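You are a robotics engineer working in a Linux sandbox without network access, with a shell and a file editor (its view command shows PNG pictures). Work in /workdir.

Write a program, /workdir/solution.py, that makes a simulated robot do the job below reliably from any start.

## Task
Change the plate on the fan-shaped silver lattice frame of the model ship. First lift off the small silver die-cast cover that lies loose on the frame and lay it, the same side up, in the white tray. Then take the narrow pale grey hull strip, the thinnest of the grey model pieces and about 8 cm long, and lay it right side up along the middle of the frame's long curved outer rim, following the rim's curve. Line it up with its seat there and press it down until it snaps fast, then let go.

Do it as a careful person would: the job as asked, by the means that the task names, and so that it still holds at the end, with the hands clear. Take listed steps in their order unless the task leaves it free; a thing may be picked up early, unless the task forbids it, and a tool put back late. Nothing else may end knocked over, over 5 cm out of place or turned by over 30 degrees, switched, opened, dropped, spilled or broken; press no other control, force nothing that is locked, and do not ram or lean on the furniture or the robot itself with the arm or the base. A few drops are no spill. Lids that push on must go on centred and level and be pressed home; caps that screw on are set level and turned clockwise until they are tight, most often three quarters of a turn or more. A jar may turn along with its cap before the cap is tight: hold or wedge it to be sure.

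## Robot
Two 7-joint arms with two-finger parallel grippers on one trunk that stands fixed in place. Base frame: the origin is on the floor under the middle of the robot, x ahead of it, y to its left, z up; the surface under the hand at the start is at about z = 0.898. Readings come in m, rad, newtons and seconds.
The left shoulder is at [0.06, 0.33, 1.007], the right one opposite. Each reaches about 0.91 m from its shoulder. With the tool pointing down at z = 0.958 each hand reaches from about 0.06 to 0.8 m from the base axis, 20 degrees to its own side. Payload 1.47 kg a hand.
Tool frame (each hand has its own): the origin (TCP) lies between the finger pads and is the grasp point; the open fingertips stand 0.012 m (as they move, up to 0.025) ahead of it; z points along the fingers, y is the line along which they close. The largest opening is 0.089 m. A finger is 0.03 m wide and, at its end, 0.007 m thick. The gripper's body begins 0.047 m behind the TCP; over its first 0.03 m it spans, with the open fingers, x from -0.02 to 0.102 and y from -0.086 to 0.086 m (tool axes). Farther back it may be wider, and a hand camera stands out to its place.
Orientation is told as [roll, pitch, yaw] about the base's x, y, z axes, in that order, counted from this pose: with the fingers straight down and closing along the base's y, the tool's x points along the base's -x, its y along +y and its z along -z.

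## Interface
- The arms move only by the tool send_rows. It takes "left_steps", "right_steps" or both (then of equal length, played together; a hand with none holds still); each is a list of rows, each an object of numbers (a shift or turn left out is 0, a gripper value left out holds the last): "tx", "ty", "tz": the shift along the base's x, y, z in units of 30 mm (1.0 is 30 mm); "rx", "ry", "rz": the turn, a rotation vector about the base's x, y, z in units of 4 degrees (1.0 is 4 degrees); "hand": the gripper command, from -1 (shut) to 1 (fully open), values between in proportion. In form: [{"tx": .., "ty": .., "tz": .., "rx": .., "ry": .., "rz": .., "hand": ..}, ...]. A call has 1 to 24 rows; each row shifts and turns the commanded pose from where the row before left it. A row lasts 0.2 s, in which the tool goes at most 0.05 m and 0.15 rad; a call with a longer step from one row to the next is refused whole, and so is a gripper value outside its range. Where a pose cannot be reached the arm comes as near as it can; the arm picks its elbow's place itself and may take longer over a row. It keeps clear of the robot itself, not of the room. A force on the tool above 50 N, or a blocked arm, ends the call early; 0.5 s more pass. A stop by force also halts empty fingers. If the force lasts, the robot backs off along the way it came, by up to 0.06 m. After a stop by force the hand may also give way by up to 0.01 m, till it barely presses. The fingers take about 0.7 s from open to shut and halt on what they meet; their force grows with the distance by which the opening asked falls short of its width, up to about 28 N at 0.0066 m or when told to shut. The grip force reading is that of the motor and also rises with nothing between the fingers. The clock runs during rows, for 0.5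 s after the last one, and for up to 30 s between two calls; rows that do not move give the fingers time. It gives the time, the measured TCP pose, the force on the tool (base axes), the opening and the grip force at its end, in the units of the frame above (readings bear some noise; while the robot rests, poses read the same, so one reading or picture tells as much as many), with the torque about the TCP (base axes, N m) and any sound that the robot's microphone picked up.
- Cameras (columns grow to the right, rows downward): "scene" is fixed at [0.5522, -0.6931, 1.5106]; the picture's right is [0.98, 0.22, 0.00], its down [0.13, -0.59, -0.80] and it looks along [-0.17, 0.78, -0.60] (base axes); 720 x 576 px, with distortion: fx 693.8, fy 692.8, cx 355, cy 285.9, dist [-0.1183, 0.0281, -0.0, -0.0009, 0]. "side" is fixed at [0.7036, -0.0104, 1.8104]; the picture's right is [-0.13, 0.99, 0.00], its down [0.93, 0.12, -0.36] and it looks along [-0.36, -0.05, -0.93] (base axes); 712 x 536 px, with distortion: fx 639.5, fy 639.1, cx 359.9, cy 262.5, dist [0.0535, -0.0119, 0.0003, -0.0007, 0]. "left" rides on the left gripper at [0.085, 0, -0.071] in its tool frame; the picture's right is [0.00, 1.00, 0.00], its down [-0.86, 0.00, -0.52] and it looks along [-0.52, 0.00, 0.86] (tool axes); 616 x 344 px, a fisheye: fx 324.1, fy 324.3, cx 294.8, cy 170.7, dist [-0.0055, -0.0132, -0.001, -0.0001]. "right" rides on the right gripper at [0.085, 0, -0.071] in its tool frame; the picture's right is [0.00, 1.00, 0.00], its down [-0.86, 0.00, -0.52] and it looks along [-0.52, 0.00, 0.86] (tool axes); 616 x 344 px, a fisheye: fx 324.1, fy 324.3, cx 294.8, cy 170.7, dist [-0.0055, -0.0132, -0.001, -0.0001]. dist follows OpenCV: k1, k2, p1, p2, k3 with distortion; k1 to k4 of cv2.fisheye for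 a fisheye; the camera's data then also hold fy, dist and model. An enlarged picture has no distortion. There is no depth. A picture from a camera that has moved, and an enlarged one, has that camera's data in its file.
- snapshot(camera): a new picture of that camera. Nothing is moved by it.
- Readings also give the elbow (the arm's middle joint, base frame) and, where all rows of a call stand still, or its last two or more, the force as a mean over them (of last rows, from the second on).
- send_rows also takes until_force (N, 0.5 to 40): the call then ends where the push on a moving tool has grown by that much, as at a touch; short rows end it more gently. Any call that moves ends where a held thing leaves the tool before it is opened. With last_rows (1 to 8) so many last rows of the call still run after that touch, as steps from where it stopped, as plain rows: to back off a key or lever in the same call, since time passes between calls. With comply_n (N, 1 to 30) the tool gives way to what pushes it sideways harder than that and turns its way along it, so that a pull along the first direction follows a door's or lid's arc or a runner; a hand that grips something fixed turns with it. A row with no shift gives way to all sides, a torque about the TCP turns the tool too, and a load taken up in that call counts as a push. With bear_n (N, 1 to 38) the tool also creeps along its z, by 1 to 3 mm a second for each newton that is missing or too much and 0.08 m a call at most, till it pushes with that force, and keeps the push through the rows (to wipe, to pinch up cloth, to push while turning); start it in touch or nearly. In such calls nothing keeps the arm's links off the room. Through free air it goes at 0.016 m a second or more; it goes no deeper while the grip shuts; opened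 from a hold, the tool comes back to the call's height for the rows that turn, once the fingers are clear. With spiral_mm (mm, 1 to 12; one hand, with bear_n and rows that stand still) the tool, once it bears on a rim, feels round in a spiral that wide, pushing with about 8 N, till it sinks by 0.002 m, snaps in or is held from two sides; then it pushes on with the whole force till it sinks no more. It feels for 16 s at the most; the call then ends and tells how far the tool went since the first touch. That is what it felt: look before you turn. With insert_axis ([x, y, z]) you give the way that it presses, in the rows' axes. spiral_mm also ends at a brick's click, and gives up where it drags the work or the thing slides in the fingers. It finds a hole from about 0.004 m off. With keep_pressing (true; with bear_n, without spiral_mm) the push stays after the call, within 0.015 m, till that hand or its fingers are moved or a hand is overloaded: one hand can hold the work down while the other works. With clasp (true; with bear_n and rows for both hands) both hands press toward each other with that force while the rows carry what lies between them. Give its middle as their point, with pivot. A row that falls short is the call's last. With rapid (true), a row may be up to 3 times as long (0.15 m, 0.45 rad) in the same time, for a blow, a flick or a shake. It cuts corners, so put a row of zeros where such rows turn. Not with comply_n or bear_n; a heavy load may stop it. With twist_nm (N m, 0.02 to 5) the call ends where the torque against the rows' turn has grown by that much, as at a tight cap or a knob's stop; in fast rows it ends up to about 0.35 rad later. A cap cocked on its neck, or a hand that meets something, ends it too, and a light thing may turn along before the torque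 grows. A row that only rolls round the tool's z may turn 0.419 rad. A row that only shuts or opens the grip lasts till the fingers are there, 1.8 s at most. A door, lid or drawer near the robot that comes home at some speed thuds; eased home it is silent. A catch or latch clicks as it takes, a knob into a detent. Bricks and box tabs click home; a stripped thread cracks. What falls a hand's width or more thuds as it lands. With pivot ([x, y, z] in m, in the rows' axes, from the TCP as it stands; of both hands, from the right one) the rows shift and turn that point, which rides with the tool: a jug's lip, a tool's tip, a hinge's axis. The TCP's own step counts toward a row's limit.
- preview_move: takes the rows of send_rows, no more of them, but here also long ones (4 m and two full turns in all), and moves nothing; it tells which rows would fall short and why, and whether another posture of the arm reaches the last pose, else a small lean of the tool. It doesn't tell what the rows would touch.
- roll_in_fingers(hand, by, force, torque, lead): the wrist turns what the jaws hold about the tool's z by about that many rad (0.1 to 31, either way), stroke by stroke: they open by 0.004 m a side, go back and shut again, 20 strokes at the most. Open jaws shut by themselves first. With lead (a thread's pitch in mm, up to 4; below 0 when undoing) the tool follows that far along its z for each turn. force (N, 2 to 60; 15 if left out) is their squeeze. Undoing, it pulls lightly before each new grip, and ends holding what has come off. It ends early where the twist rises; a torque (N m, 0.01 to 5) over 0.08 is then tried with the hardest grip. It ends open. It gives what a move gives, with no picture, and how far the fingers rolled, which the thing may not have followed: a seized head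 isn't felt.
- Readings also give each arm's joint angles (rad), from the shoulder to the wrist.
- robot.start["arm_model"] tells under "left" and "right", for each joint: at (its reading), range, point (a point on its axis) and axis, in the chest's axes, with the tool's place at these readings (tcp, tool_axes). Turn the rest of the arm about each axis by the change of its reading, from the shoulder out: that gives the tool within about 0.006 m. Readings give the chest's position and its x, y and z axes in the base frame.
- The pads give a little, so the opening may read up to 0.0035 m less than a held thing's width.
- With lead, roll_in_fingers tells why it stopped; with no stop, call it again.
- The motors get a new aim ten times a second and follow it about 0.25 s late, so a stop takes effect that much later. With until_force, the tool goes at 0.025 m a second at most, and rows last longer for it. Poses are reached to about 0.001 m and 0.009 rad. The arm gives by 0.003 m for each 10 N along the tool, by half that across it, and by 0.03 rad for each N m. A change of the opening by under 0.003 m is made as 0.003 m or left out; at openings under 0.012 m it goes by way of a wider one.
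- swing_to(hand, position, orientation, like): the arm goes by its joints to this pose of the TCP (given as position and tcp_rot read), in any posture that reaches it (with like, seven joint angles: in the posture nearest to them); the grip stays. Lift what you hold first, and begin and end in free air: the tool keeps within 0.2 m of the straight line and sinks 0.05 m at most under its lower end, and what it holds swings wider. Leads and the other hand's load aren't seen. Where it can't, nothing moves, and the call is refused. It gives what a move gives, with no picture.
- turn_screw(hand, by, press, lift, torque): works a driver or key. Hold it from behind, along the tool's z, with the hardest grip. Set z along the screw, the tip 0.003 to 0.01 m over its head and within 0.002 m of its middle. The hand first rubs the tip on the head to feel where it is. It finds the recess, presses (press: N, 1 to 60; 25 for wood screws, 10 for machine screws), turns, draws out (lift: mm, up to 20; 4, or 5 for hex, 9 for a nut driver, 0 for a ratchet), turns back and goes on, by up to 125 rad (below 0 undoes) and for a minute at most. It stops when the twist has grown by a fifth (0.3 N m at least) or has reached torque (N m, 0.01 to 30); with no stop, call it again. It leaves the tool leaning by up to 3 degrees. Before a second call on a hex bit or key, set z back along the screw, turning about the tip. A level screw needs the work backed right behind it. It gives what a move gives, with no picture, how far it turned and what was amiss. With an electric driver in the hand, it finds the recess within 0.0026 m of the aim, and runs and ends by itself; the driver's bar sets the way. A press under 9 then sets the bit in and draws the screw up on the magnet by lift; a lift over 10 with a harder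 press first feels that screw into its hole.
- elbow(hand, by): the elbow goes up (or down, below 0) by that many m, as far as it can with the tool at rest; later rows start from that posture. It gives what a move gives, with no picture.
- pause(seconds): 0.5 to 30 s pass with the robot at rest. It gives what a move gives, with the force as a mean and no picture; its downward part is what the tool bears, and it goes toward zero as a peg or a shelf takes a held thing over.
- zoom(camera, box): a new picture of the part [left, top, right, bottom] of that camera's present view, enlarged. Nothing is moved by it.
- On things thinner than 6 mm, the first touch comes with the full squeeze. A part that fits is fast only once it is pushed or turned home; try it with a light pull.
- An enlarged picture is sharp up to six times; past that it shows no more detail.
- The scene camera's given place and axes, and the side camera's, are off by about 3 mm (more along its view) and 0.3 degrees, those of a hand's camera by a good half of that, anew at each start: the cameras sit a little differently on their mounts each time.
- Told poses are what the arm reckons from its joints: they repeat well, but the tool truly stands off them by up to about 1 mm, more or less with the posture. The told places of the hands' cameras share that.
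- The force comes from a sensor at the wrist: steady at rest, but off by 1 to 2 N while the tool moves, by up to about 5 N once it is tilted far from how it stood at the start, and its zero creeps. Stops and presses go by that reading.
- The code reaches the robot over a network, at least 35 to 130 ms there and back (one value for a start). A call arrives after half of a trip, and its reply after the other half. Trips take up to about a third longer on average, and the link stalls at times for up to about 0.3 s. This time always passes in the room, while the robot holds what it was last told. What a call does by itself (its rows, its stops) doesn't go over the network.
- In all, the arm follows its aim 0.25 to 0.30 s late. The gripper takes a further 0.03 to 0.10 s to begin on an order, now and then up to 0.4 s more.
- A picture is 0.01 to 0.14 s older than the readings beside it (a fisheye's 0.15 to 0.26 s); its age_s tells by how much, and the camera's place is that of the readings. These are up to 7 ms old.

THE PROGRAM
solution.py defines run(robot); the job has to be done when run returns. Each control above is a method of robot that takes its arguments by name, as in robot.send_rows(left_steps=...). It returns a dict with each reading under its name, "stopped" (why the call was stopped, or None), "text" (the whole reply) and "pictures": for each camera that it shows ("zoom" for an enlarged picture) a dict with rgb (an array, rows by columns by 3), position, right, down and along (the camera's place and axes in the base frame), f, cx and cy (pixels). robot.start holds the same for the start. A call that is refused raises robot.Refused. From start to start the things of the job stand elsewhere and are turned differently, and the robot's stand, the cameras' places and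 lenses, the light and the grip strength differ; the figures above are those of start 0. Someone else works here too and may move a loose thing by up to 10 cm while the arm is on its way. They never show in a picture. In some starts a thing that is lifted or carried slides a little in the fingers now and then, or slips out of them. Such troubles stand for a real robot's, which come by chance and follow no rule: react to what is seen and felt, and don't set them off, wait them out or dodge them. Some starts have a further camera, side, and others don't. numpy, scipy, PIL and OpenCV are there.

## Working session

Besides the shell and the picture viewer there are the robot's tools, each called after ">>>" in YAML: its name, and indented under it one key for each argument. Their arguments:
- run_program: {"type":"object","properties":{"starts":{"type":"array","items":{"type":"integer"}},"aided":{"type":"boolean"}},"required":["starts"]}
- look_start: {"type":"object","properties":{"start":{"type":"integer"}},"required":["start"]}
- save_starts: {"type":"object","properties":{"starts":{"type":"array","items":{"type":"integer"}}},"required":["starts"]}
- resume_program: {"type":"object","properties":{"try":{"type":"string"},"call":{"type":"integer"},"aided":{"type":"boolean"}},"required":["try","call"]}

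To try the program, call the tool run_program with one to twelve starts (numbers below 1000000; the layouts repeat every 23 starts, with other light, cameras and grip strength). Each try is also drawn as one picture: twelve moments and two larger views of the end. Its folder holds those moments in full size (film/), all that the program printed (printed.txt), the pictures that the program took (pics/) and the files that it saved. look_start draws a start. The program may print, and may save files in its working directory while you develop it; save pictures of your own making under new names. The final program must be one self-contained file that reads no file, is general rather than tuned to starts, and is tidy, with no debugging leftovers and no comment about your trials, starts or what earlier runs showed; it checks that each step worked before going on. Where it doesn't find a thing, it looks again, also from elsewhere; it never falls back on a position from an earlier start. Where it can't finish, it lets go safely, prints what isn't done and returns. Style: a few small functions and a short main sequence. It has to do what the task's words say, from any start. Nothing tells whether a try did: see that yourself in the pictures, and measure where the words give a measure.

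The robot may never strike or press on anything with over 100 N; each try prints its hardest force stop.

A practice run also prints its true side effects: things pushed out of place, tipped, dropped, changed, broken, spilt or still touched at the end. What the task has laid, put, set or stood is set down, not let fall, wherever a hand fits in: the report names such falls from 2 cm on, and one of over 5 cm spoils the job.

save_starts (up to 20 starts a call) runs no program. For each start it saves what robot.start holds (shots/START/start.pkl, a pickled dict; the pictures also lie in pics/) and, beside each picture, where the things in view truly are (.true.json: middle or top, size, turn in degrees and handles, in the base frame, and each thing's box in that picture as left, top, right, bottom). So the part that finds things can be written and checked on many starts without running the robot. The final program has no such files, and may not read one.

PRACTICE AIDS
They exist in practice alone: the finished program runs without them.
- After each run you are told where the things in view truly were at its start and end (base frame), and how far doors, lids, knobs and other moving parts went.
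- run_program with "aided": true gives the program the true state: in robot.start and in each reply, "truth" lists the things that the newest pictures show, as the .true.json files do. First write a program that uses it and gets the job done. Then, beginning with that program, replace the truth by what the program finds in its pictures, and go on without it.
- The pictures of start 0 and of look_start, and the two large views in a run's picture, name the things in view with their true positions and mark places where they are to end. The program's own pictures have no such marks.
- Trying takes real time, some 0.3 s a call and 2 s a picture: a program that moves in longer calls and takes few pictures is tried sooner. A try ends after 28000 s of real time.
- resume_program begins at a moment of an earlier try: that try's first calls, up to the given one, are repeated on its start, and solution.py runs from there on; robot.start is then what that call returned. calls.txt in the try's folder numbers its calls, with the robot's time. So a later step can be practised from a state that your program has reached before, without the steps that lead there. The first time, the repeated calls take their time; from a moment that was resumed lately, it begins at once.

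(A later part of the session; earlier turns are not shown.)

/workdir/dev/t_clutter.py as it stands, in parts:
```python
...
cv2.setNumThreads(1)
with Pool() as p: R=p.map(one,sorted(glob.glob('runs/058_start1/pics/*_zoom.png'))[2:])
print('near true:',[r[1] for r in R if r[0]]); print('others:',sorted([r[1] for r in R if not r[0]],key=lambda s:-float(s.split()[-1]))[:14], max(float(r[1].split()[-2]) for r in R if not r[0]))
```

>>> run_program:
  starts: [300,301,302,303,304,305,306,307,308,309,310,311]
  aided: false

```text
start 300: the program ran to its end; ended at 256 s after 181 calls; force stops 0; side effects: none; picture: runs/098_start300/film.png
truly, at the start (base frame, m): die-cast hull cover middle [0.513, -0.051, 0.912], turned -90.0 degrees; parts tray top [0.72, 0.0, 0.903], turned -90.0 degrees; metal ship frame middle [0.482, -0.05, 0.903], turned -90.0 degrees; narrow hull strip middle [0.449, 0.198, 0.899], turned -90.0 degrees; strip of black tape middle [0.649, -0.161, 0.9], turned -90.0 degrees; tweezers middle [0.696, 0.13, 0.905], turned -21.0 degrees; tweezers leg middle [0.691, 0.138, 0.905], turned to -0.0 degrees (shut 0.0, open 5.0); phone middle [0.695, 0.293, 0.906], turned -96.0 degrees; nipper handle middle [0.711, -0.177, 0.904], turned to -0.0 degrees (shut 0.0, open 16.0)
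truly, at the end (base frame, m): die-cast hull cover middle [0.713, 0.0, 0.909], turned -92.0 degrees; parts tray top [0.72, 0.0, 0.903], turned -90.0 degrees; metal ship frame middle [0.482, -0.05, 0.903], turned -90.0 degrees; model holder stand middle [0.66, -0.442, 0.93], turned -90.0 degrees; pipette middle [0.643, 0.508, 0.905], turned 8.0 degrees; black pigment tub middle [0.634, -0.589, 0.922], turned -90.0 degrees; white charging plug middle [0.627, 0.569, 0.9], turned 180.0 degrees; cable clip middle [0.657, 0.405, 0.906], turned -62.0 degrees; work light key middle [0.673, 0.543, 0.936], slid to -0.0 (shut 0.0, open 0.001); mixing cup middle [0.681, 0.49, 0.92], turned -50.0 degrees; starboard frame screw middle [0.401, -0.094, 0.913], turned to 0.0 degrees (shut 0.0, open 3240.0); hand drill grip middle [0.697, -0.441, 0.914], turned -86.0 degrees
truly, parts that move: tweezers leg turns from 0 (shut) to 5 (open) degrees: -0 at the start, -0 to -0 on the way, -0 at the end; nipper handle turns from 0 (shut) to 16 (open) degrees: -0 at the start, -0 to -0 on the way, -0 at the end; remote number 9 key slides from 0 (shut) to 1 (open) mm: -0 at the start, -0 to -0 on the way, -0 at the end; starboard frame screw turns from 0 (shut) to 3240 (open) degrees: -0 at the start, -0 to -0 on the way, 0 at the end; port frame screw turns from 0 (shut) to 3240 (open) degrees: -0 at the start, -0 to -0 on the way, 0 at the end; remote channel down key slides from 0 (shut) to 1 (open) mm: -0 at the start, -0 to -0 on the way, -0 at the end; torch button slides from 0 (shut) to 2 (open) mm: -0 at the start, -0 to -0 on the way, -0 at the end; work light key slides from 0 (shut) to 1 (open) mm: -0 at the start, -0 to -0 on the way, -0 at the end

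start 301: the program ran to its end; ended at 118 s after 83 calls; force stops 0; side effects: none; picture: runs/098_start301/film.png
truly, at the start (base frame, m): die-cast hull cover middle [0.421, -0.193, 0.912], turned -90.0 degrees; parts tray top [0.67, -0.05, 0.903], turned -90.0 degrees; metal ship frame middle [0.39, -0.192, 0.903], turned -90.0 degrees; narrow hull strip middle [0.399, 0.148, 0.899], turned -90.0 degrees; strip of black tape middle [0.599, -0.211, 0.9], turned -90.0 degrees; tweezers middle [0.646, 0.08, 0.905], turned -21.0 degrees; tweezers leg middle [0.641, 0.088, 0.905], turned to -0.0 degrees (shut 0.0, open 5.0); phone middle [0.645, 0.243, 0.906], turned -96.0 degrees; remote number 9 key middle [0.701, 0.16, 0.917], slid to -0.0 (shut 0.0, open 0.001); nipper handle middle [0.661, -0.227, 0.904], turned to -0.0 degrees (shut 0.0, open 16.0); remote number 8 key middle [0.704, 0.17, 0.917], slid to -0.0 (shut 0.0, open 0.001); measuring cup middle [0.714, 0.11, 0.916], turned -90.0 degrees; remote number 6 key middle [0.711, 0.157, 0.917], slid to -0.0 (shut 0.0, open 0.001); parts tray middle [0.67, -0.05, 0.91], turned -90.0 degrees; remote number 7 key middle [0.707, 0.181, 0.917], slid to -0.0 (shut 0.0, open 0.001); computer mouse middle [0.661, -0.337, 0.918], turned -78.0 degrees
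truly, at the end (base frame, m): die-cast hull cover middle [0.668, -0.051, 0.909], turned 89.0 degrees; parts tray top [0.67, -0.05, 0.903], turned -90.0 degrees; metal ship frame middle [0.39, -0.192, 0.903], turned -90.0 degrees; bridge deck middle [0.398, 0.663, 0.907], turned -90.0 degrees; model holder stand middle [0.61, -0.492, 0.93], turned -90.0 degrees; pipette middle [0.593, 0.458, 0.905], turned 8.0 degrees; white charging plug middle [0.577, 0.519, 0.9], turned 180.0 degrees; work light key middle [0.623, 0.493, 0.936], slid to -0.0 (shut 0.0, open 0.001); mixing cup middle [0.631, 0.44, 0.92], turned -50.0 degrees; cable clip middle [0.607, 0.355, 0.906], turned -62.0 degrees; narrow hull strip middle [0.476, -0.194, 0.909], turned -89.0 degrees; black pigment tub middle [0.584, -0.639, 0.922], turned -90.0 degrees; pocket work light middle [0.643, 0.488, 0.915], turned -90.0 degrees; hand drill grip middle [0.647, -0.491, 0.914], turned -86.0 degrees; work light dimmer key middle [0.667, 0.493, 0.936], slid to -0.0 (shut 0.0, open 0.001); pink sanding stick middle [0.651, -0.435, 0.902], turned -28.0 degrees
truly, parts that move: tweezers leg turns from 0 (shut) to 5 (open) degrees: -0 at the start, -0 to -0 on the way, -0 at the end; remote number 9 key slides from 0 (shut) to 1 (open) mm: -0 at the start, -0 to -0 on the way, -0 at the end; nipper handle turns from 0 (shut) to 16 (open) degrees: -0 at the start, -0 to -0 on the way, -0 at the end; remote number 8 key slides from 0 (shut) to 1 (open) mm: -0 at the start, -0 to -0 on the way, -0 at the end; remote number 6 key slides from 0 (shut) to 1 (open) mm: -0 at the start, -0 to -0 on the way, -0 at the end; remote number 7 key slides from 0 (shut) to 1 (open) mm: -0 at the start, -0 to -0 on the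 way, -0 at the end; work light key slides from 0 (shut) to 1 (open) mm: -0 at the start, -0 to -0 on the way, -0 at the end; work light dimmer key slides from 0 (shut) to 1 (open) mm: -0 at the start, -0 to -0 on the way, -0 at the end

start 302: the program ran to its end; ended at 110 s after 78 calls; force stops 0; side effects: none; picture: runs/098_start302/film.png
truly, at the start (base frame, m): die-cast hull cover middle [0.511, -0.101, 0.912], turned -90.0 degrees; parts tray top [0.72, -0.05, 0.903], turned -90.0 degrees; metal ship frame middle [0.48, -0.1, 0.903], turned -90.0 degrees; narrow hull strip middle [0.449, 0.148, 0.899], turned -90.0 degrees; strip of black tape middle [0.649, -0.211, 0.9], turned -90.0 degrees; tweezers middle [0.696, 0.08, 0.905], turned -21.0 degrees; tweezers leg middle [0.691, 0.088, 0.905], turned to -0.0 degrees (shut 0.0, open 5.0); phone middle [0.695, 0.243, 0.906], turned -96.0 degrees; cable clip middle [0.657, 0.355, 0.906], turned -62.0 degrees; nipper handle middle [0.711, -0.227, 0.904], turned to -0.0 degrees (shut 0.0, open 16.0); remote number 9 key middle [0.751, 0.16, 0.917], slid to -0.0 (shut 0.0, open 0.001)
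truly, at the end (base frame, m): die-cast hull cover middle [0.715, -0.048, 0.909], turned -93.0 degrees; parts tray top [0.72, -0.05, 0.903], turned -90.0 degrees; metal ship frame middle [0.48, -0.1, 0.903], turned -90.0 degrees; bridge deck middle [0.448, 0.663, 0.907], turned -90.0 degrees; model holder stand middle [0.66, -0.492, 0.93], turned -90.0 degrees; pipette middle [0.643, 0.458, 0.905], turned 8.0 degrees; white charging plug middle [0.627, 0.519, 0.9], turned 180.0 degrees; work light key middle [0.673, 0.493, 0.936], slid to -0.0 (shut 0.0, open 0.001); cable clip middle [0.657, 0.355, 0.906], turned -62.0 degrees; mixing cup middle [0.681, 0.44, 0.92], turned -50.0 degrees; black pigment tub middle [0.634, -0.639, 0.922], turned -90.0 degrees; camera record key middle [0.683, 0.595, 0.949], slid to -0.0 (shut 0.0, open 0.001); water bottle cap middle [0.45, 0.86, 1.051], turned -90.0 degrees; pocket work light middle [0.693, 0.488, 0.915], turned -90.0 degrees; hand drill grip middle [0.697, -0.491, 0.914], turned -86.0 degrees
truly, parts that move: tweezers leg turns from 0 (shut) to 5 (open) degrees: -0 at the start, -0 to -0 on the way, -0 at the end; nipper handle turns from 0 (shut) to 16 (open) degrees: -0 at the start, -0 to -0 on the way, -0 at the end; remote number 9 key slides from 0 (shut) to 1 (open) mm: -0 at the start, -0 to -0 on the way, -0 at the end; work light key slides from 0 (shut) to 1 (open) mm: -0 at the start, -0 to -0 on the way, -0 at the end; camera record key slides from 0 (shut) to 1 (open) mm: -0 at the start, -0 to -0 on the way, -0 at the end; port frame screw turns from 0 (shut) to 3240 (open) degrees: -0 at the start, -0 to -0 on the way, 0 at the end; starboard frame screw turns from 0 (shut) to 3240 (open) degrees: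 -0 at the start, -0 to -0 on the way, 0 at the end; remote channel down key slides from 0 (shut) to 1 (open) mm: -0 at the start, -0 to -0 on the way, -0 at the end

start 303: the program ran to its end; ended at 106 s after 74 calls; force stops 0; side effects: none; picture: runs/098_start303/film.png
truly, at the start (base frame, m): die-cast hull cover middle [0.421, -0.161, 0.912], turned -90.0 degrees; parts tray top [0.67, 0.0, 0.903], turned -90.0 degrees; metal ship frame middle [0.39, -0.16, 0.903], turned -90.0 degrees; narrow hull strip middle [0.399, 0.198, 0.899], turned -90.0 degrees; starboard frame screw middle [0.309, -0.204, 0.913], turned to -0.0 degrees (shut 0.0, open 3240.0); tweezers middle [0.646, 0.13, 0.905], turned -21.0 degrees; tweezers leg middle [0.641, 0.138, 0.905], turned to -0.0 degrees (shut 0.0, open 5.0); strip of black tape middle [0.599, -0.161, 0.9], turned -90.0 degrees; parts tray middle [0.67, 0.0, 0.91], turned -90.0 degrees; phone middle [0.645, 0.293, 0.906], turned -96.0 degrees; nipper handle middle [0.661, -0.177, 0.904], turned to -0.0 degrees (shut 0.0, open 16.0); measuring cup middle [0.714, 0.16, 0.916], turned -90.0 degrees; computer mouse middle [0.661, -0.287, 0.918], turned -78.0 degrees; wooden stick middle [0.723, 0.177, 0.911], turned 141.0 degrees; long screwdriver middle [0.693, 0.196, 0.904], turned 156.0 degrees; cable clip middle [0.607, 0.405, 0.906], turned -62.0 degrees
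truly, at the end (base frame, m): die-cast hull cover middle [0.666, 0.005, 0.909], turned -92.0 degrees; parts tray top [0.67, 0.0, 0.903], turned -90.0 degrees; metal ship frame middle [0.39, -0.16, 0.903], turned -90.0 degrees; model holder stand middle [0.61, -0.442, 0.93], turned -90.0 degrees; pipette middle [0.593, 0.508, 0.905], turned 8.0 degrees; bridge deck middle [0.398, 0.713, 0.907], turned -90.0 degrees; black pigment tub middle [0.584, -0.589, 0.922], turned -90.0 degrees; cable clip middle [0.607, 0.405, 0.906], turned -62.0 degrees; white charging plug middle [0.577, 0.569, 0.9], turned 180.0 degrees; work light key middle [0.623, 0.543, 0.936], slid to -0.0 (shut 0.0, open 0.001); mixing cup middle [0.631, 0.49, 0.92], turned -50.0 degrees; hand drill grip middle [0.647, -0.441, 0.914], turned -86.0 degrees; pocket work light middle [0.643, 0.538, 0.915], turned -90.0 degrees; lamp remote key middle [0.663, 0.443, 0.922], slid to -0.0 (shut 0.0, open 0.001); narrow hull strip middle [0.476, -0.162, 0.909], turned -90.0 degrees; pink sanding stick middle [0.651, -0.385, 0.902], turned -28.0 degrees
truly, parts that move: starboard frame screw turns from 0 (shut) to 3240 (open) degrees: -0 at the start, -0 to -0 on the way, 0 at the end; tweezers leg turns from 0 (shut) to 5 (open) degrees: -0 at the start, -0 to -0 on the way, -0 at the end; nipper handle turns from 0 (shut) to 16 (open) degrees: -0 at the start, -0 to -0 on the way, -0 at the end; work light key slides from 0 (shut) to 1 (open) mm: -0 at the start, -0 to -0 on the way, -0 at the end; port frame screw turns from 0 (shut) to 3240 (open) degrees: -0 at the start, -0 to -0 on the way, 0 at the end; torch button slides from 0 (shut) to 2 (open) mm: -0 at the start, -0 to -0 on the way, -0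 at the end; remote channel down key slides from 0 (shut) to 1 (open) mm: -0 at the start, -0 to -0 on the way, -0 at the end; lamp remote key slides from 0 (shut) to 1 (open) mm: -0 at the start, -0 to -0 on the way, -0 at the end

start 304: the program ran to its end; ended at 105 s after 72 calls; force stops 0; side effects: none; picture: runs/098_start304/film.png
truly, at the start (base frame, m): die-cast hull cover middle [0.496, -0.051, 0.912], turned -90.0 degrees; parts tray top [0.67, 0.0, 0.903], turned -90.0 degrees; metal ship frame middle [0.465, -0.05, 0.903], turned -90.0 degrees; narrow hull strip middle [0.399, 0.198, 0.899], turned -90.0 degrees; strip of black tape middle [0.599, -0.161, 0.9], turned -90.0 degrees; tweezers middle [0.646, 0.13, 0.905], turned -21.0 degrees; tweezers leg middle [0.641, 0.138, 0.905], turned to -0.0 degrees (shut 0.0, open 5.0); nipper handle middle [0.661, -0.177, 0.904], turned to -0.0 degrees (shut 0.0, open 16.0); phone middle [0.645, 0.293, 0.906], turned -96.0 degrees; parts tray middle [0.67, 0.0, 0.91], turned -90.0 degrees; computer mouse middle [0.661, -0.287, 0.918], turned -78.0 degrees; cable clip middle [0.607, 0.405, 0.906], turned -62.0 degrees; remote number 9 key middle [0.701, 0.211, 0.917], slid to -0.0 (shut 0.0, open 0.001); sprue nippers middle [0.707, -0.18, 0.904], turned -106.0 degrees; remote number 8 key middle [0.704, 0.221, 0.917], slid to -0.0 (shut 0.0, open 0.001); remote number 7 key middle [0.707, 0.231, 0.917], slid to -0.0 (shut 0.0, open 0.001)
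truly, at the end (base frame, m): die-cast hull cover middle [0.667, 0.002, 0.909], turned -92.0 degrees; parts tray top [0.67, 0.0, 0.903], turned -90.0 degrees; metal ship frame middle [0.465, -0.05, 0.903], turned -90.0 degrees; model holder stand middle [0.61, -0.442, 0.93], turned -90.0 degrees; pipette middle [0.593, 0.508, 0.905], turned 8.0 degrees; bridge deck middle [0.398, 0.713, 0.907], turned -90.0 degrees; black pigment tub middle [0.584, -0.589, 0.922], turned -90.0 degrees; cable clip middle [0.607, 0.405, 0.906], turned -62.0 degrees; white charging plug middle [0.576, 0.569, 0.9], turned 180.0 degrees; work light key middle [0.623, 0.543, 0.936], slid to -0.0 (shut 0.0, open 0.001); mixing cup middle [0.631, 0.491, 0.92], turned -50.0 degrees; hand drill grip middle [0.647, -0.441, 0.914], turned -86.0 degrees; pocket work light middle [0.643, 0.538, 0.915], turned -90.0 degrees; lamp remote key middle [0.663, 0.444, 0.922], slid to -0.0 (shut 0.0, open 0.001); work light dimmer key middle [0.667, 0.544, 0.936], slid to -0.0 (shut 0.0, open 0.001); pink sanding stick middle [0.651, -0.385, 0.902], turned -28.0 degrees
truly, parts that move: tweezers leg turns from 0 (shut) to 5 (open) degrees: -0 at the start, -0 to -0 on the way, -0 at the end; nipper handle turns from 0 (shut) to 16 (open) degrees: -0 at the start, -0 to -0 on the way, -0 at the end; remote number 9 key slides from 0 (shut) to 1 (open) mm: -0 at the start, -0 to -0 on the way, -0 at the end; remote number 8 key slides from 0 (shut) to 1 (open) mm: -0 at the start, -0 to -0 on the way, -0 at the end; remote number 7 key slides from 0 (shut) to 1 (open) mm: -0 at the start, -0 to -0 on the way, -0 at the end; work light key slides from 0 (shut) to 1 (open) mm: -0 at the start, -0 to -0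 on the way, -0 at the end; port frame screw turns from 0 (shut) to 3240 (open) degrees: -0 at the start, -0 to -0 on the way, 0 at the end; starboard frame screw turns from 0 (shut) to 3240 (open) degrees: -0 at the start, -0 to -0 on the way, 0 at the end

start 305: the program ran to its end; ended at 99 s after 71 calls; force stops 0; side effects: none; picture: runs/098_start305/film.png
truly, at the start (base frame, m): die-cast hull cover middle [0.503, -0.101, 0.912], turned -90.0 degrees; parts tray top [0.67, -0.05, 0.903], turned -90.0 degrees; metal ship frame middle [0.472, -0.1, 0.903], turned -90.0 degrees; narrow hull strip middle [0.399, 0.148, 0.899], turned -90.0 degrees; tweezers middle [0.646, 0.08, 0.905], turned -21.0 degrees; tweezers leg middle [0.641, 0.088, 0.905], turned to -0.0 degrees (shut 0.0, open 5.0); phone middle [0.645, 0.243, 0.906], turned -96.0 degrees; strip of black tape middle [0.599, -0.211, 0.9], turned -90.0 degrees; remote number 9 key middle [0.701, 0.16, 0.917], slid to -0.0 (shut 0.0, open 0.001); cable clip middle [0.607, 0.355, 0.906], turned -62.0 degrees; remote number 8 key middle [0.704, 0.17, 0.917], slid to -0.0 (shut 0.0, open 0.001); remote number 7 key middle [0.707, 0.181, 0.917], slid to -0.0 (shut 0.0, open 0.001); remote number 6 key middle [0.711, 0.157, 0.917], slid to -0.0 (shut 0.0, open 0.001); measuring cup middle [0.714, 0.11, 0.916], turned -90.0 degrees; remote number 5 key middle [0.714, 0.167, 0.917], slid to -0.0 (shut 0.0, open 0.001); remote number 4 key middle [0.717, 0.177, 0.917], slid to -0.0 (shut 0.0, open 0.001)
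truly, at the end (base frame, m): die-cast hull cover middle [0.665, -0.046, 0.909], turned -91.0 degrees; parts tray top [0.67, -0.05, 0.903], turned -90.0 degrees; metal ship frame middle [0.472, -0.1, 0.903], turned -90.0 degrees; bridge deck middle [0.398, 0.663, 0.907], turned -90.0 degrees; model holder stand middle [0.61, -0.492, 0.93], turned -90.0 degrees; pipette middle [0.593, 0.458, 0.905], turned 8.0 degrees; white charging plug middle [0.577, 0.519, 0.9], turned 180.0 degrees; work light key middle [0.623, 0.493, 0.936], slid to -0.0 (shut 0.0, open 0.001); mixing cup middle [0.631, 0.44, 0.92], turned -50.0 degrees; cable clip middle [0.607, 0.355, 0.906], turned -62.0 degrees; black pigment tub middle [0.584, -0.639, 0.922], turned -90.0 degrees; pocket work light middle [0.643, 0.488, 0.915], turned -90.0 degrees; hand drill grip middle [0.647, -0.491, 0.914], turned -86.0 degrees; work light dimmer key middle [0.667, 0.493, 0.936], slid to -0.0 (shut 0.0, open 0.001); pink sanding stick middle [0.651, -0.435, 0.902], turned -28.0 degrees; lamp remote key middle [0.663, 0.393, 0.922], slid to -0.0 (shut 0.0, open 0.001)
truly, parts that move: tweezers leg turns from 0 (shut) to 5 (open) degrees: -0 at the start, -0 to -0 on the way, -0 at the end; remote number 9 key slides from 0 (shut) to 1 (open) mm: -0 at the start, -0 to -0 on the way, -0 at the end; remote number 8 key slides from 0 (shut) to 1 (open) mm: -0 at the start, -0 to -0 on the way, -0 at the end; remote number 7 key slides from 0 (shut) to 1 (open) mm: -0 at the start, -0 to -0 on the way, -0 at the end; remote number 6 key slides from 0 (shut) to 1 (open) mm: -0 at the start, -0 to -0 on the way, -0 at the end; remote number 5 key slides from 0 (shut) to 1 (open) mm: -0 at the start,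 -0 to -0 on the way, -0 at the end; remote number 4 key slides from 0 (shut) to 1 (open) mm: -0 at the start, -0 to -0 on the way, -0 at the end; work light key slides from 0 (shut) to 1 (open) mm: -0 at the start, -0 to -0 on the way, -0 at the end

start 306: the program ran to its end; ended at 100 s after 74 calls; force stops 0; side effects: none; picture: runs/098_start306/film.png
truly, at the start (base frame, m): die-cast hull cover middle [0.319, -0.151, 0.912], turned -90.0 degrees; parts tray top [0.62, -0.1, 0.903], turned -90.0 degrees; metal ship frame middle [0.288, -0.15, 0.903], turned -90.0 degrees; starboard frame screw middle [0.207, -0.194, 0.913], turned to -0.0 degrees (shut 0.0, open 3240.0); strip of black tape middle [0.549, -0.261, 0.9], turned -90.0 degrees; narrow hull strip middle [0.349, 0.098, 0.899], turned -90.0 degrees; port frame screw middle [0.207, -0.106, 0.913], turned to -0.0 degrees (shut 0.0, open 3240.0); nipper handle middle [0.611, -0.277, 0.904], turned to -0.0 degrees (shut 0.0, open 16.0); computer mouse middle [0.611, -0.387, 0.918], turned -78.0 degrees; tweezers middle [0.596, 0.03, 0.905], turned -21.0 degrees; tweezers leg middle [0.591, 0.038, 0.905], turned to -0.0 degrees (shut 0.0, open 5.0); window insert middle [0.599, -0.452, 0.901], turned -19.0 degrees; sprue nippers middle [0.657, -0.28, 0.904], turned -106.0 degrees; window insert middle [0.609, -0.453, 0.901], turned -7.0 degrees; model holder stand middle [0.56, -0.542, 0.93], turned -90.0 degrees; phone middle [0.595, 0.193, 0.906], turned -96.0 degrees
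truly, at the end (base frame, m): die-cast hull cover middle [0.625, -0.095, 0.909], turned 88.0 degrees; parts tray top [0.62, -0.1, 0.903], turned -90.0 degrees; metal ship frame middle [0.288, -0.15, 0.903], turned -90.0 degrees; bridge deck middle [0.348, 0.613, 0.907], turned -90.0 degrees; white charging plug middle [0.527, 0.469, 0.9], turned 180.0 degrees; work light key middle [0.573, 0.443, 0.936], slid to -0.0 (shut 0.0, open 0.001); pipette middle [0.543, 0.408, 0.905], turned 8.0 degrees; model holder stand middle [0.56, -0.542, 0.93], turned -90.0 degrees; mixing cup middle [0.581, 0.39, 0.92], turned -50.0 degrees; pocket work light middle [0.593, 0.438, 0.915], turned -90.0 degrees; cable clip middle [0.557, 0.305, 0.906], turned -62.0 degrees; water bottle cap middle [0.35, 0.81, 1.051], turned -90.0 degrees; window insert middle [0.599, -0.452, 0.901], turned -19.0 degrees; hand drill grip middle [0.597, -0.541, 0.914], turned -86.0 degrees; small camera middle [0.607, 0.544, 0.922], turned -148.0 degrees; pink sanding stick middle [0.601, -0.485, 0.902], turned -28.0 degrees
truly, parts that move: starboard frame screw turns from 0 (shut) to 3240 (open) degrees: -0 at the start, -0 to -0 on the way, 0 at the end; port frame screw turns from 0 (shut) to 3240 (open) degrees: -0 at the start, -0 to -0 on the way, 0 at the end; nipper handle turns from 0 (shut) to 16 (open) degrees: -0 at the start, -0 to -0 on the way, -0 at the end; tweezers leg turns from 0 (shut) to 5 (open) degrees: -0 at the start, -0 to -0 on the way, -0 at the end; work light key slides from 0 (shut) to 1 (open) mm: -0 at the start, -0 to -0 on the way, -0 at the end; torch button slides from 0 (shut) to 2 (open) mm: -0 at the start, -0 to -0 on the way, -0 at the end; remote number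 9 key slides from 0 (shut) to 1 (open) mm: -0 at the start, -0 to -0 on the way, -0 at the end; remote number 8 key slides from 0 (shut) to 1 (open) mm: -0 at the start, -0 to -0 on the way, -0 at the end

start 307: the program ran to its end; ended at 99 s after 74 calls; force stops 0; side effects: none; picture: runs/098_start307/film.png
truly, at the start (base frame, m): die-cast hull cover middle [0.421, 0.002, 0.912], turned -90.0 degrees; parts tray top [0.67, 0.0, 0.903], turned -90.0 degrees; metal ship frame middle [0.39, 0.003, 0.903], turned -90.0 degrees; starboard frame screw middle [0.309, -0.041, 0.913], turned to -0.0 degrees (shut 0.0, open 3240.0); narrow hull strip middle [0.399, 0.198, 0.899], turned -90.0 degrees; port frame screw middle [0.309, 0.047, 0.913], turned to -0.0 degrees (shut 0.0, open 3240.0); strip of black tape middle [0.599, -0.161, 0.9], turned -90.0 degrees; nipper handle middle [0.661, -0.177, 0.904], turned to -0.0 degrees (shut 0.0, open 16.0); tweezers middle [0.646, 0.13, 0.905], turned -21.0 degrees; tweezers leg middle [0.641, 0.138, 0.905], turned to -0.0 degrees (shut 0.0, open 5.0); parts tray middle [0.67, 0.0, 0.91], turned -90.0 degrees; computer mouse middle [0.661, -0.287, 0.918], turned -78.0 degrees; phone middle [0.645, 0.293, 0.906], turned -96.0 degrees; sprue nippers middle [0.707, -0.18, 0.904], turned -106.0 degrees; remote number 9 key middle [0.701, 0.21, 0.917], slid to -0.0 (shut 0.0, open 0.001); window insert middle [0.649, -0.352, 0.901], turned -19.0 degrees
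truly, at the end (base frame, m): die-cast hull cover middle [0.669, -0.001, 0.909], turned -92.0 degrees; parts tray top [0.67, 0.0, 0.903], turned -90.0 degrees; metal ship frame middle [0.389, 0.004, 0.903], turned -90.0 degrees; model holder stand middle [0.61, -0.442, 0.93], turned -90.0 degrees; pipette middle [0.593, 0.508, 0.905], turned 8.0 degrees; bridge deck middle [0.398, 0.713, 0.907], turned -90.0 degrees; black pigment tub middle [0.584, -0.589, 0.922], turned -90.0 degrees; cable clip middle [0.607, 0.405, 0.906], turned -62.0 degrees; work light key middle [0.623, 0.543, 0.936], slid to -0.0 (shut 0.0, open 0.001); mixing cup middle [0.631, 0.49, 0.92], turned -50.0 degrees; hand drill grip middle [0.647, -0.441, 0.914], turned -86.0 degrees; pocket work light middle [0.643, 0.538, 0.915], turned -90.0 degrees; lamp remote key middle [0.663, 0.443, 0.922], slid to -0.0 (shut 0.0, open 0.001); work light dimmer key middle [0.667, 0.543, 0.936], slid to -0.0 (shut 0.0, open 0.001); pink sanding stick middle [0.651, -0.385, 0.902], turned -28.0 degrees; lamp remote middle [0.664, 0.439, 0.91], turned -99.0 degrees
truly, parts that move: starboard frame screw turns from 0 (shut) to 3240 (open) degrees: -0 at the start, -0 to -0 on the way, 0 at the end; port frame screw turns from 0 (shut) to 3240 (open) degrees: -0 at the start, -0 to -0 on the way, 0 at the end; nipper handle turns from 0 (shut) to 16 (open) degrees: -0 at the start, -0 to -0 on the way, -0 at the end; tweezers leg turns from 0 (shut) to 5 (open) degrees: -0 at the start, -0 to -0 on the way, -0 at the end; remote number 9 key slides from 0 (shut) to 1 (open) mm: -0 at the start, -0 to -0 on the way, -0 at the end; remote number 8 key slides from 0 (shut) to 1 (open) mm: -0 at the start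, -0 to -0 on the way, -0 at the end; remote number 6 key slides from 0 (shut) to 1 (open) mm: -0 at the start, -0 to -0 on the way, -0 at the end; remote number 7 key slides from 0 (shut) to 1 (open) mm: -0 at the start, -0 to -0 on the way, -0 at the end

start 308: the program ran to its end; ended at 792 s after 536 calls; force stops 1, the hardest at 50 N; side effects: none; picture: runs/098_start308/film.png
truly, at the start (base frame, m): die-cast hull cover middle [0.48, -0.101, 0.912], turned -90.0 degrees; parts tray top [0.67, -0.05, 0.903], turned -90.0 degrees; metal ship frame middle [0.449, -0.1, 0.903], turned -90.0 degrees; port frame screw middle [0.368, -0.056, 0.913], turned to -0.0 degrees (shut 0.0, open 3240.0); strip of black tape middle [0.599, -0.211, 0.9], turned -90.0 degrees; narrow hull strip middle [0.399, 0.148, 0.899], turned -90.0 degrees; nipper handle middle [0.661, -0.227, 0.904], turned to -0.0 degrees (shut 0.0, open 16.0); computer mouse middle [0.661, -0.337, 0.918], turned -78.0 degrees; window insert middle [0.649, -0.402, 0.901], turned -19.0 degrees; sprue nippers middle [0.707, -0.23, 0.904], turned -106.0 degrees; window insert middle [0.659, -0.403, 0.901], turned -7.0 degrees; model holder stand middle [0.61, -0.492, 0.93], turned -90.0 degrees; parts tray middle [0.67, -0.05, 0.91], turned -90.0 degrees; window insert middle [0.669, -0.408, 0.901], turned -63.0 degrees; window insert middle [0.676, -0.398, 0.901], turned -86.0 degrees; pink sanding stick middle [0.651, -0.435, 0.902], turned -28.0 degrees
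truly, at the end (base frame, m): die-cast hull cover middle [0.672, -0.052, 0.909], turned 89.0 degrees; parts tray top [0.67, -0.05, 0.903], turned -90.0 degrees; metal ship frame middle [0.449, -0.1, 0.903], turned -90.0 degrees; bridge deck middle [0.398, 0.663, 0.907], turned -90.0 degrees; model holder stand middle [0.61, -0.492, 0.93], turned -90.0 degrees; pipette middle [0.593, 0.458, 0.905], turned 8.0 degrees; white charging plug middle [0.577, 0.519, 0.9], turned 180.0 degrees; work light key middle [0.623, 0.493, 0.936], slid to -0.0 (shut 0.0, open 0.001); mixing cup middle [0.631, 0.44, 0.92], turned -50.0 degrees; cable clip middle [0.607, 0.355, 0.906], turned -62.0 degrees; black pigment tub middle [0.584, -0.639, 0.922], turned -90.0 degrees; pocket work light middle [0.643, 0.488, 0.915], turned -90.0 degrees; hand drill grip middle [0.647, -0.491, 0.914], turned -86.0 degrees; pink sanding stick middle [0.651, -0.435, 0.902], turned -28.0 degrees; window insert middle [0.649, -0.402, 0.901], turned -19.0 degrees; window insert middle [0.659, -0.403, 0.901], turned -7.0 degrees
truly, parts that move: port frame screw turns from 0 (shut) to 3240 (open) degrees: -0 at the start, -0 to -0 on the way, 0 at the end; nipper handle turns from 0 (shut) to 16 (open) degrees: -0 at the start, -0 to -0 on the way, -0 at the end; work light key slides from 0 (shut) to 1 (open) mm: -0 at the start, -0 to -0 on the way, -0 at the end; tweezers leg turns from 0 (shut) to 5 (open) degrees: -0 at the start, -0 to -0 on the way, -0 at the end; starboard frame screw turns from 0 (shut) to 3240 (open) degrees: -0 at the start, -0 to -0 on the way, 0 at the end; torch button slides from 0 (shut) to 2 (open) mm: -0 at the start, -0 to -0 on the way, -0 at the end; remote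 number 9 key slides from 0 (shut) to 1 (open) mm: -0 at the start, -0 to -0 on the way, -0 at the end; remote number 8 key slides from 0 (shut) to 1 (open) mm: -0 at the start, -0 to -0 on the way, -0 at the end

start 309: the program ran to its end; ended at 102 s after 72 calls; force stops 0; side effects: none; picture: runs/098_start309/film.png
truly, at the start (base frame, m): die-cast hull cover middle [0.458, -0.051, 0.912], turned -90.0 degrees; parts tray top [0.67, 0.0, 0.903], turned -90.0 degrees; metal ship frame middle [0.427, -0.05, 0.903], turned -90.0 degrees; narrow hull strip middle [0.399, 0.198, 0.899], turned -90.0 degrees; strip of black tape middle [0.599, -0.161, 0.9], turned -90.0 degrees; tweezers middle [0.646, 0.13, 0.905], turned -21.0 degrees; tweezers leg middle [0.641, 0.138, 0.905], turned to -0.0 degrees (shut 0.0, open 5.0); nipper handle middle [0.661, -0.177, 0.904], turned to -0.0 degrees (shut 0.0, open 16.0); parts tray middle [0.67, 0.0, 0.91], turned -90.0 degrees; phone middle [0.645, 0.293, 0.906], turned -96.0 degrees; computer mouse middle [0.661, -0.287, 0.918], turned -78.0 degrees; remote number 9 key middle [0.701, 0.211, 0.917], slid to -0.0 (shut 0.0, open 0.001)
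truly, at the end (base frame, m): die-cast hull cover middle [0.669, 0.002, 0.909], turned -92.0 degrees; parts tray top [0.67, 0.0, 0.903], turned -90.0 degrees; metal ship frame middle [0.427, -0.05, 0.903], turned -90.0 degrees; model holder stand middle [0.61, -0.442, 0.93], turned -90.0 degrees; pipette middle [0.593, 0.508, 0.905], turned 8.0 degrees; bridge deck middle [0.398, 0.713, 0.907], turned -90.0 degrees; black pigment tub middle [0.584, -0.589, 0.922], turned -90.0 degrees; cable clip middle [0.607, 0.405, 0.906], turned -62.0 degrees; white charging plug middle [0.576, 0.569, 0.9], turned 180.0 degrees; work light key middle [0.623, 0.543, 0.936], slid to -0.0 (shut 0.0, open 0.001); mixing cup middle [0.631, 0.491, 0.92], turned -50.0 degrees; hand drill grip middle [0.647, -0.441, 0.914], turned -86.0 degrees; pocket work light middle [0.643, 0.538, 0.915], turned -90.0 degrees; lamp remote key middle [0.663, 0.444, 0.922], slid to -0.0 (shut 0.0, open 0.001); pink sanding stick middle [0.651, -0.385, 0.902], turned -28.0 degrees; lamp remote middle [0.664, 0.439, 0.91], turned -99.0 degrees
truly, parts that move: tweezers leg turns from 0 (shut) to 5 (open) degrees: -0 at the start, -0 to -0 on the way, -0 at the end; nipper handle turns from 0 (shut) to 16 (open) degrees: -0 at the start, -0 to -0 on the way, -0 at the end; remote number 9 key slides from 0 (shut) to 1 (open) mm: -0 at the start, -0 to -0 on the way, -0 at the end; work light key slides from 0 (shut) to 1 (open) mm: -0 at the start, -0 to -0 on the way, -0 at the end; lamp remote key slides from 0 (shut) to 1 (open) mm: -0 at the start, -0 to -0 on the way, -0 at the end; port frame screw turns from 0 (shut) to 3240 (open) degrees: -0 at the start, -0 to -0 on the way, 0 at the end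; starboard frame screw turns from 0 (shut) to 3240 (open) degrees: -0 at the start, -0 to -0 on the way, 0 at the end; remote channel down key slides from 0 (shut) to 1 (open) mm: -0 at the start, -0 to -0 on the way, -0 at the end

start 310: the program ran to its end; ended at 118 s after 86 calls; force stops 0; side effects: none; picture: runs/098_start310/film.png
truly, at the start (base frame, m): die-cast hull cover middle [0.421, -0.169, 0.912], turned -90.0 degrees; parts tray top [0.67, -0.05, 0.903], turned -90.0 degrees; metal ship frame middle [0.39, -0.168, 0.903], turned -90.0 degrees; narrow hull strip middle [0.399, 0.148, 0.899], turned -90.0 degrees; strip of black tape middle [0.599, -0.211, 0.9], turned -90.0 degrees; tweezers middle [0.646, 0.08, 0.905], turned -21.0 degrees; tweezers leg middle [0.641, 0.088, 0.905], turned to -0.0 degrees (shut 0.0, open 5.0); phone middle [0.645, 0.243, 0.906], turned -96.0 degrees; nipper handle middle [0.661, -0.227, 0.904], turned to -0.0 degrees (shut 0.0, open 16.0); cable clip middle [0.607, 0.355, 0.906], turned -62.0 degrees; measuring cup middle [0.714, 0.11, 0.916], turned -90.0 degrees; computer mouse middle [0.661, -0.337, 0.918], turned -78.0 degrees; parts tray middle [0.67, -0.05, 0.91], turned -90.0 degrees; wooden stick middle [0.723, 0.127, 0.911], turned 141.0 degrees; long screwdriver middle [0.693, 0.146, 0.904], turned 156.0 degrees
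truly, at the end (base frame, m): die-cast hull cover middle [0.667, -0.047, 0.909], turned -92.0 degrees; parts tray top [0.67, -0.05, 0.903], turned -90.0 degrees; metal ship frame middle [0.39, -0.168, 0.903], turned -90.0 degrees; bridge deck middle [0.398, 0.663, 0.907], turned -90.0 degrees; model holder stand middle [0.61, -0.492, 0.93], turned -90.0 degrees; pipette middle [0.593, 0.458, 0.905], turned 8.0 degrees; white charging plug middle [0.577, 0.519, 0.9], turned 180.0 degrees; work light key middle [0.623, 0.493, 0.936], slid to -0.0 (shut 0.0, open 0.001); mixing cup middle [0.631, 0.44, 0.92], turned -50.0 degrees; cable clip middle [0.607, 0.355, 0.906], turned -62.0 degrees; black pigment tub middle [0.584, -0.639, 0.922], turned -90.0 degrees; pocket work light middle [0.643, 0.488, 0.915], turned -90.0 degrees; hand drill grip middle [0.647, -0.491, 0.914], turned -86.0 degrees; narrow hull strip middle [0.476, -0.169, 0.909], turned -90.0 degrees; work light dimmer key middle [0.667, 0.493, 0.936], slid to -0.0 (shut 0.0, open 0.001); pink sanding stick middle [0.651, -0.435, 0.902], turned -28.0 degrees
truly, parts that move: tweezers leg turns from 0 (shut) to 5 (open) degrees: -0 at the start, -0 to -0 on the way, -0 at the end; nipper handle turns from 0 (shut) to 16 (open) degrees: -0 at the start, -0 to -0 on the way, -0 at the end; work light key slides from 0 (shut) to 1 (open) mm: -0 at the start, -0 to -0 on the way, -0 at the end; work light dimmer key slides from 0 (shut) to 1 (open) mm: -0 at the start, -0 to -0 on the way, -0 at the end; lamp remote key slides from 0 (shut) to 1 (open) mm: -0 at the start, -0 to -0 on the way, -0 at the end; port frame screw turns from 0 (shut) to 3240 (open) degrees: -0 at the start, -0 to -0 on the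 way, 0 at the end; starboard frame screw turns from 0 (shut) to 3240 (open) degrees: -0 at the start, -0 to -0 on the way, 0 at the end; torch button slides from 0 (shut) to 2 (open) mm: -0 at the start, -0 to -0 on the way, -0 at the end

start 311: the program ran to its end; ended at 123 s after 92 calls; force stops 0; side effects: none; picture: runs/098_start311/film.png
truly, at the start (base frame, m): die-cast hull cover middle [0.42, -0.151, 0.912], turned -90.0 degrees; parts tray top [0.62, -0.1, 0.903], turned -90.0 degrees; metal ship frame middle [0.389, -0.15, 0.903], turned -90.0 degrees; starboard frame screw middle [0.308, -0.194, 0.913], turned to -0.0 degrees (shut 0.0, open 3240.0); tweezers leg middle [0.591, 0.038, 0.905], turned to -0.0 degrees (shut 0.0, open 5.0); tweezers middle [0.596, 0.03, 0.905], turned -21.0 degrees; remote number 9 key middle [0.651, 0.11, 0.917], slid to -0.0 (shut 0.0, open 0.001); remote number 8 key middle [0.654, 0.12, 0.917], slid to -0.0 (shut 0.0, open 0.001); remote number 6 key middle [0.661, 0.107, 0.917], slid to -0.0 (shut 0.0, open 0.001); measuring cup middle [0.664, 0.06, 0.916], turned -90.0 degrees; remote number 7 key middle [0.657, 0.131, 0.917], slid to -0.0 (shut 0.0, open 0.001); remote number 5 key middle [0.664, 0.117, 0.917], slid to -0.0 (shut 0.0, open 0.001); remote number 3 key middle [0.671, 0.104, 0.917], slid to -0.0 (shut 0.0, open 0.001); remote number 4 key middle [0.667, 0.127, 0.917], slid to -0.0 (shut 0.0, open 0.001); wooden stick middle [0.673, 0.077, 0.911], turned 141.0 degrees; remote number 2 key middle [0.674, 0.114, 0.917], slid to -0.0 (shut 0.0, open 0.001)
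truly, at the end (base frame, m): die-cast hull cover middle [0.623, -0.099, 0.909], turned 89.0 degrees; parts tray top [0.62, -0.1, 0.903], turned -90.0 degrees; metal ship frame middle [0.389, -0.149, 0.903], turned -90.0 degrees; bridge deck middle [0.348, 0.613, 0.907], turned -90.0 degrees; white charging plug middle [0.527, 0.469, 0.9], turned 180.0 degrees; work light key middle [0.573, 0.443, 0.936], slid to -0.0 (shut 0.0, open 0.001); pipette middle [0.543, 0.408, 0.905], turned 8.0 degrees; model holder stand middle [0.56, -0.542, 0.93], turned -90.0 degrees; mixing cup middle [0.581, 0.39, 0.92], turned -50.0 degrees; starboard frame screw middle [0.309, -0.194, 0.913], turned to 0.0 degrees (shut 0.0, open 3240.0); pocket work light middle [0.593, 0.438, 0.915], turned -90.0 degrees; work light dimmer key middle [0.617, 0.443, 0.936], slid to -0.0 (shut 0.0, open 0.001); cable clip middle [0.557, 0.305, 0.906], turned -62.0 degrees; water bottle cap middle [0.35, 0.81, 1.051], turned -90.0 degrees; window insert middle [0.599, -0.452, 0.901], turned -19.0 degrees; hand drill grip middle [0.597, -0.541, 0.914], turned -86.0 degrees
truly, parts that move: starboard frame screw turns from 0 (shut) to 3240 (open) degrees: -0 at the start, -0 to -0 on the way, 0 at the end; tweezers leg turns from 0 (shut) to 5 (open) degrees: -0 at the start, -0 to -0 on the way, -0 at the end; remote number 9 key slides from 0 (shut) to 1 (open) mm: -0 at the start, -0 to -0 on the way, -0 at the end; remote number 8 key slides from 0 (shut) to 1 (open) mm: -0 at the start, -0 to -0 on the way, -0 at the end; remote number 6 key slides from 0 (shut) to 1 (open) mm: -0 at the start, -0 to -0 on the way, -0 at the end; remote number 7 key slides from 0 (shut) to 1 (open) mm: -0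 at the start, -0 to -0 on the way, -0 at the end; remote number 5 key slides from 0 (shut) to 1 (open) mm: -0 at the start, -0 to -0 on the way, -0 at the end; remote number 3 key slides from 0 (shut) to 1 (open) mm: -0 at the start, -0 to -0 on the way, -0 at the end
```

```bash
cd /workdir/runs && for d in 098_*; do echo "$d printed: [$(cat $d/printed.txt | head -3)] snaps: $(grep -c -i snap $d/calls.txt) pops: $(grep -c -i 'pop' $d/calls.txt) thuds: $(grep -c -i 'thud' $d/calls.txt)"; done; ls 098_start300 098_start300/film; tail -12 098_start300/calls.txt | cut -c1-250; ls 098_start300/pics | tail
```

```text
098_start300 printed: [] snaps: 39 pops: 0 thuds: 0
098_start301 printed: [] snaps: 16 pops: 0 thuds: 0
098_start302 printed: [] snaps: 20 pops: 0 thuds: 0
098_start303 printed: [] snaps: 15 pops: 0 thuds: 0
098_start304 printed: [] snaps: 15 pops: 0 thuds: 0
098_start305 printed: [] snaps: 15 pops: 0 thuds: 0
098_start306 printed: [] snaps: 16 pops: 0 thuds: 0
098_start307 printed: [] snaps: 15 pops: 0 thuds: 0
098_start308 printed: [] snaps: 100 pops: 0 thuds: 0
098_start309 printed: [] snaps: 15 pops: 0 thuds: 0
098_start310 printed: [] snaps: 23 pops: 0 thuds: 0
098_start311 printed: [] snaps: 21 pops: 0 thuds: 0
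098_start300:
calls.txt
film
film.png
pics
printed.txt
solution.py

098_start300/film:
00_0s.png
01_18s.png
02_42s.png
03_53s.png
04_61s.png
05_88s.png
06_102s.png
07_131s.png
08_155s.png
09_181s.png
10_224s.png
11_256s.png
170 241.5 s send_rows
171 242.7 s send_rows
172 244.6 s send_rows
173 245.9 s send_rows
174 247.1 s send_rows
175 248.2 s send_rows
176 249.0 s send_rows
177 250.0 s send_rows
178 250.1 s snapshot
179 250.2 s zoom
180 254.7 s send_rows
181 256.4 s swing_to
188_zoom.json
188_zoom.png
196_left.json
196_left.png
197_zoom.json
197_zoom.png
207_left.json
207_left.png
208_zoom.json
208_zoom.png
```

View /workdir/runs/098_start308/film.png

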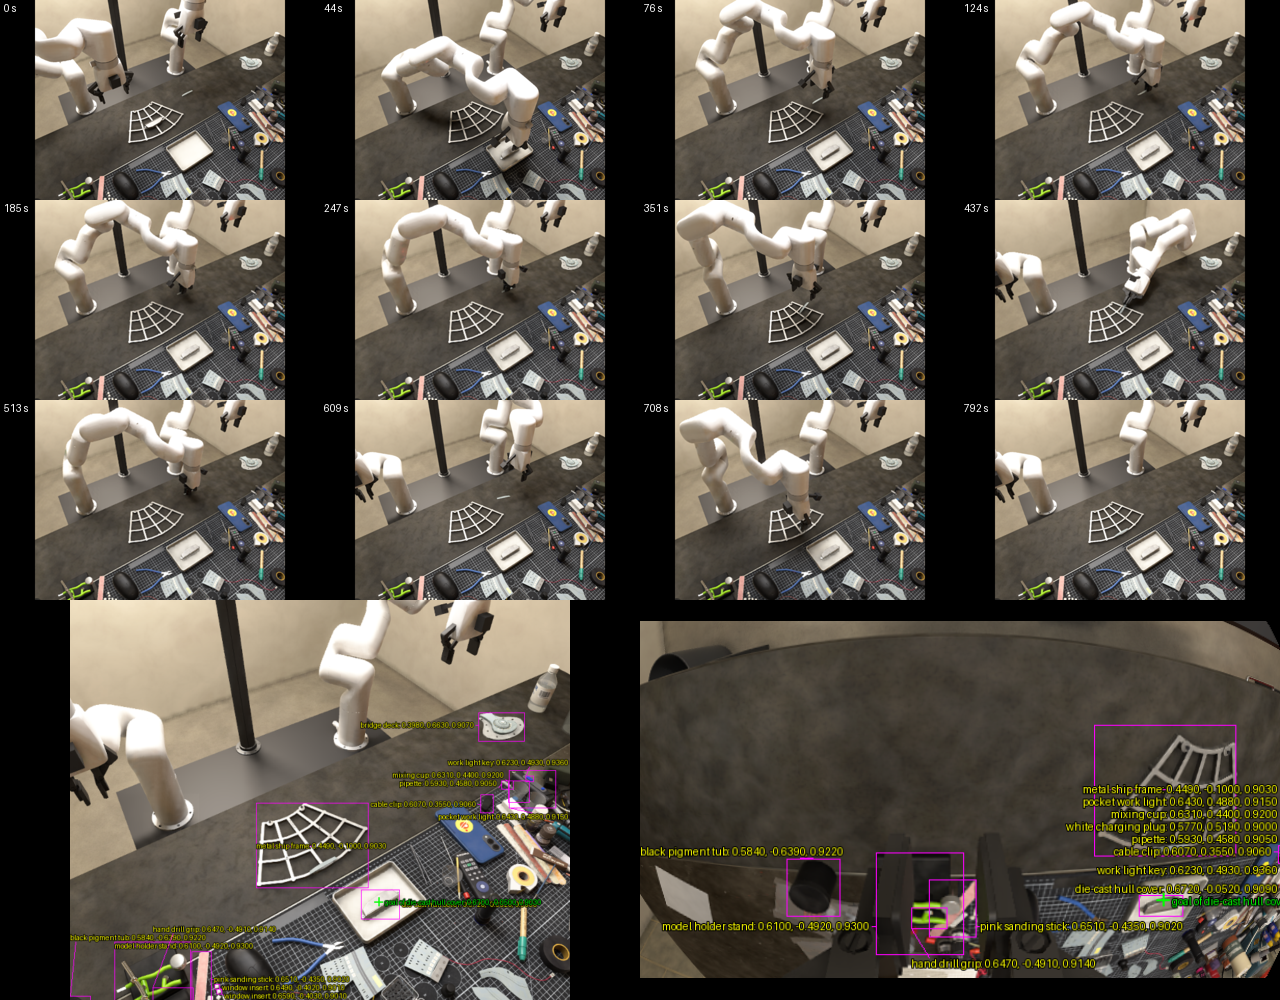

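```bash
cd /workdir && cat > dev/endsheet.py <<'E'
import sys,glob,os,cv2,numpy as np
runs=sorted(glob.glob(f'runs/{sys.argv[1]}_*'))
tiles=[]
for r in runs:
    z=sorted(glob.glob(r+'/pics/*_zoom.png'),key=lambda p:int(os.path.basename(p).split('_')[0]))[-1]
    im=cv2.imread(z); im=cv2.resize(im,(520,int(520*im.shape[0]/im.shape[1])))
    t=np.zeros((290,520,3),np.uint8); t[:min(290,im.shape[0])]=im[:290]
    cv2.putText(t,r[-8:]+' '+os.path.basename(z),(5,18),0,0.55,(0,255,255),1)
    tiles.append(t)
while len(tiles)%3: tiles.append(np.zeros_like(tiles[0]))
cv2.imwrite('dev/end_zoom.png',np.vstack([np.hstack(tiles[i:i+3]) for i in range(0,len(tiles),3)]))
tiles=[]
for r in runs:
    f=sorted(glob.glob(r+'/film/*.png'))[-1]
    im=cv2.imread(f); h,w=im.shape[:2]
    t=cv2.resize(im[int(.36*h):int(.92*h),int(.2*w):int(.85*w)],(520,360),interpolation=cv2.INTER_CUBIC)
    cv2.putText(t,r[-8:],(5,18),0,0.55,(0,255,255),1)
    tiles.append(t)
while len(tiles)%3: tiles.append(np.zeros_like(tiles[0]))
cv2.imwrite('dev/end_scene.png',np.vstack([np.hstack(tiles[i:i+3]) for i in range(0,len(tiles),3)]))
E
python3 dev/endsheet.py 098
```

```text
(no output)
```

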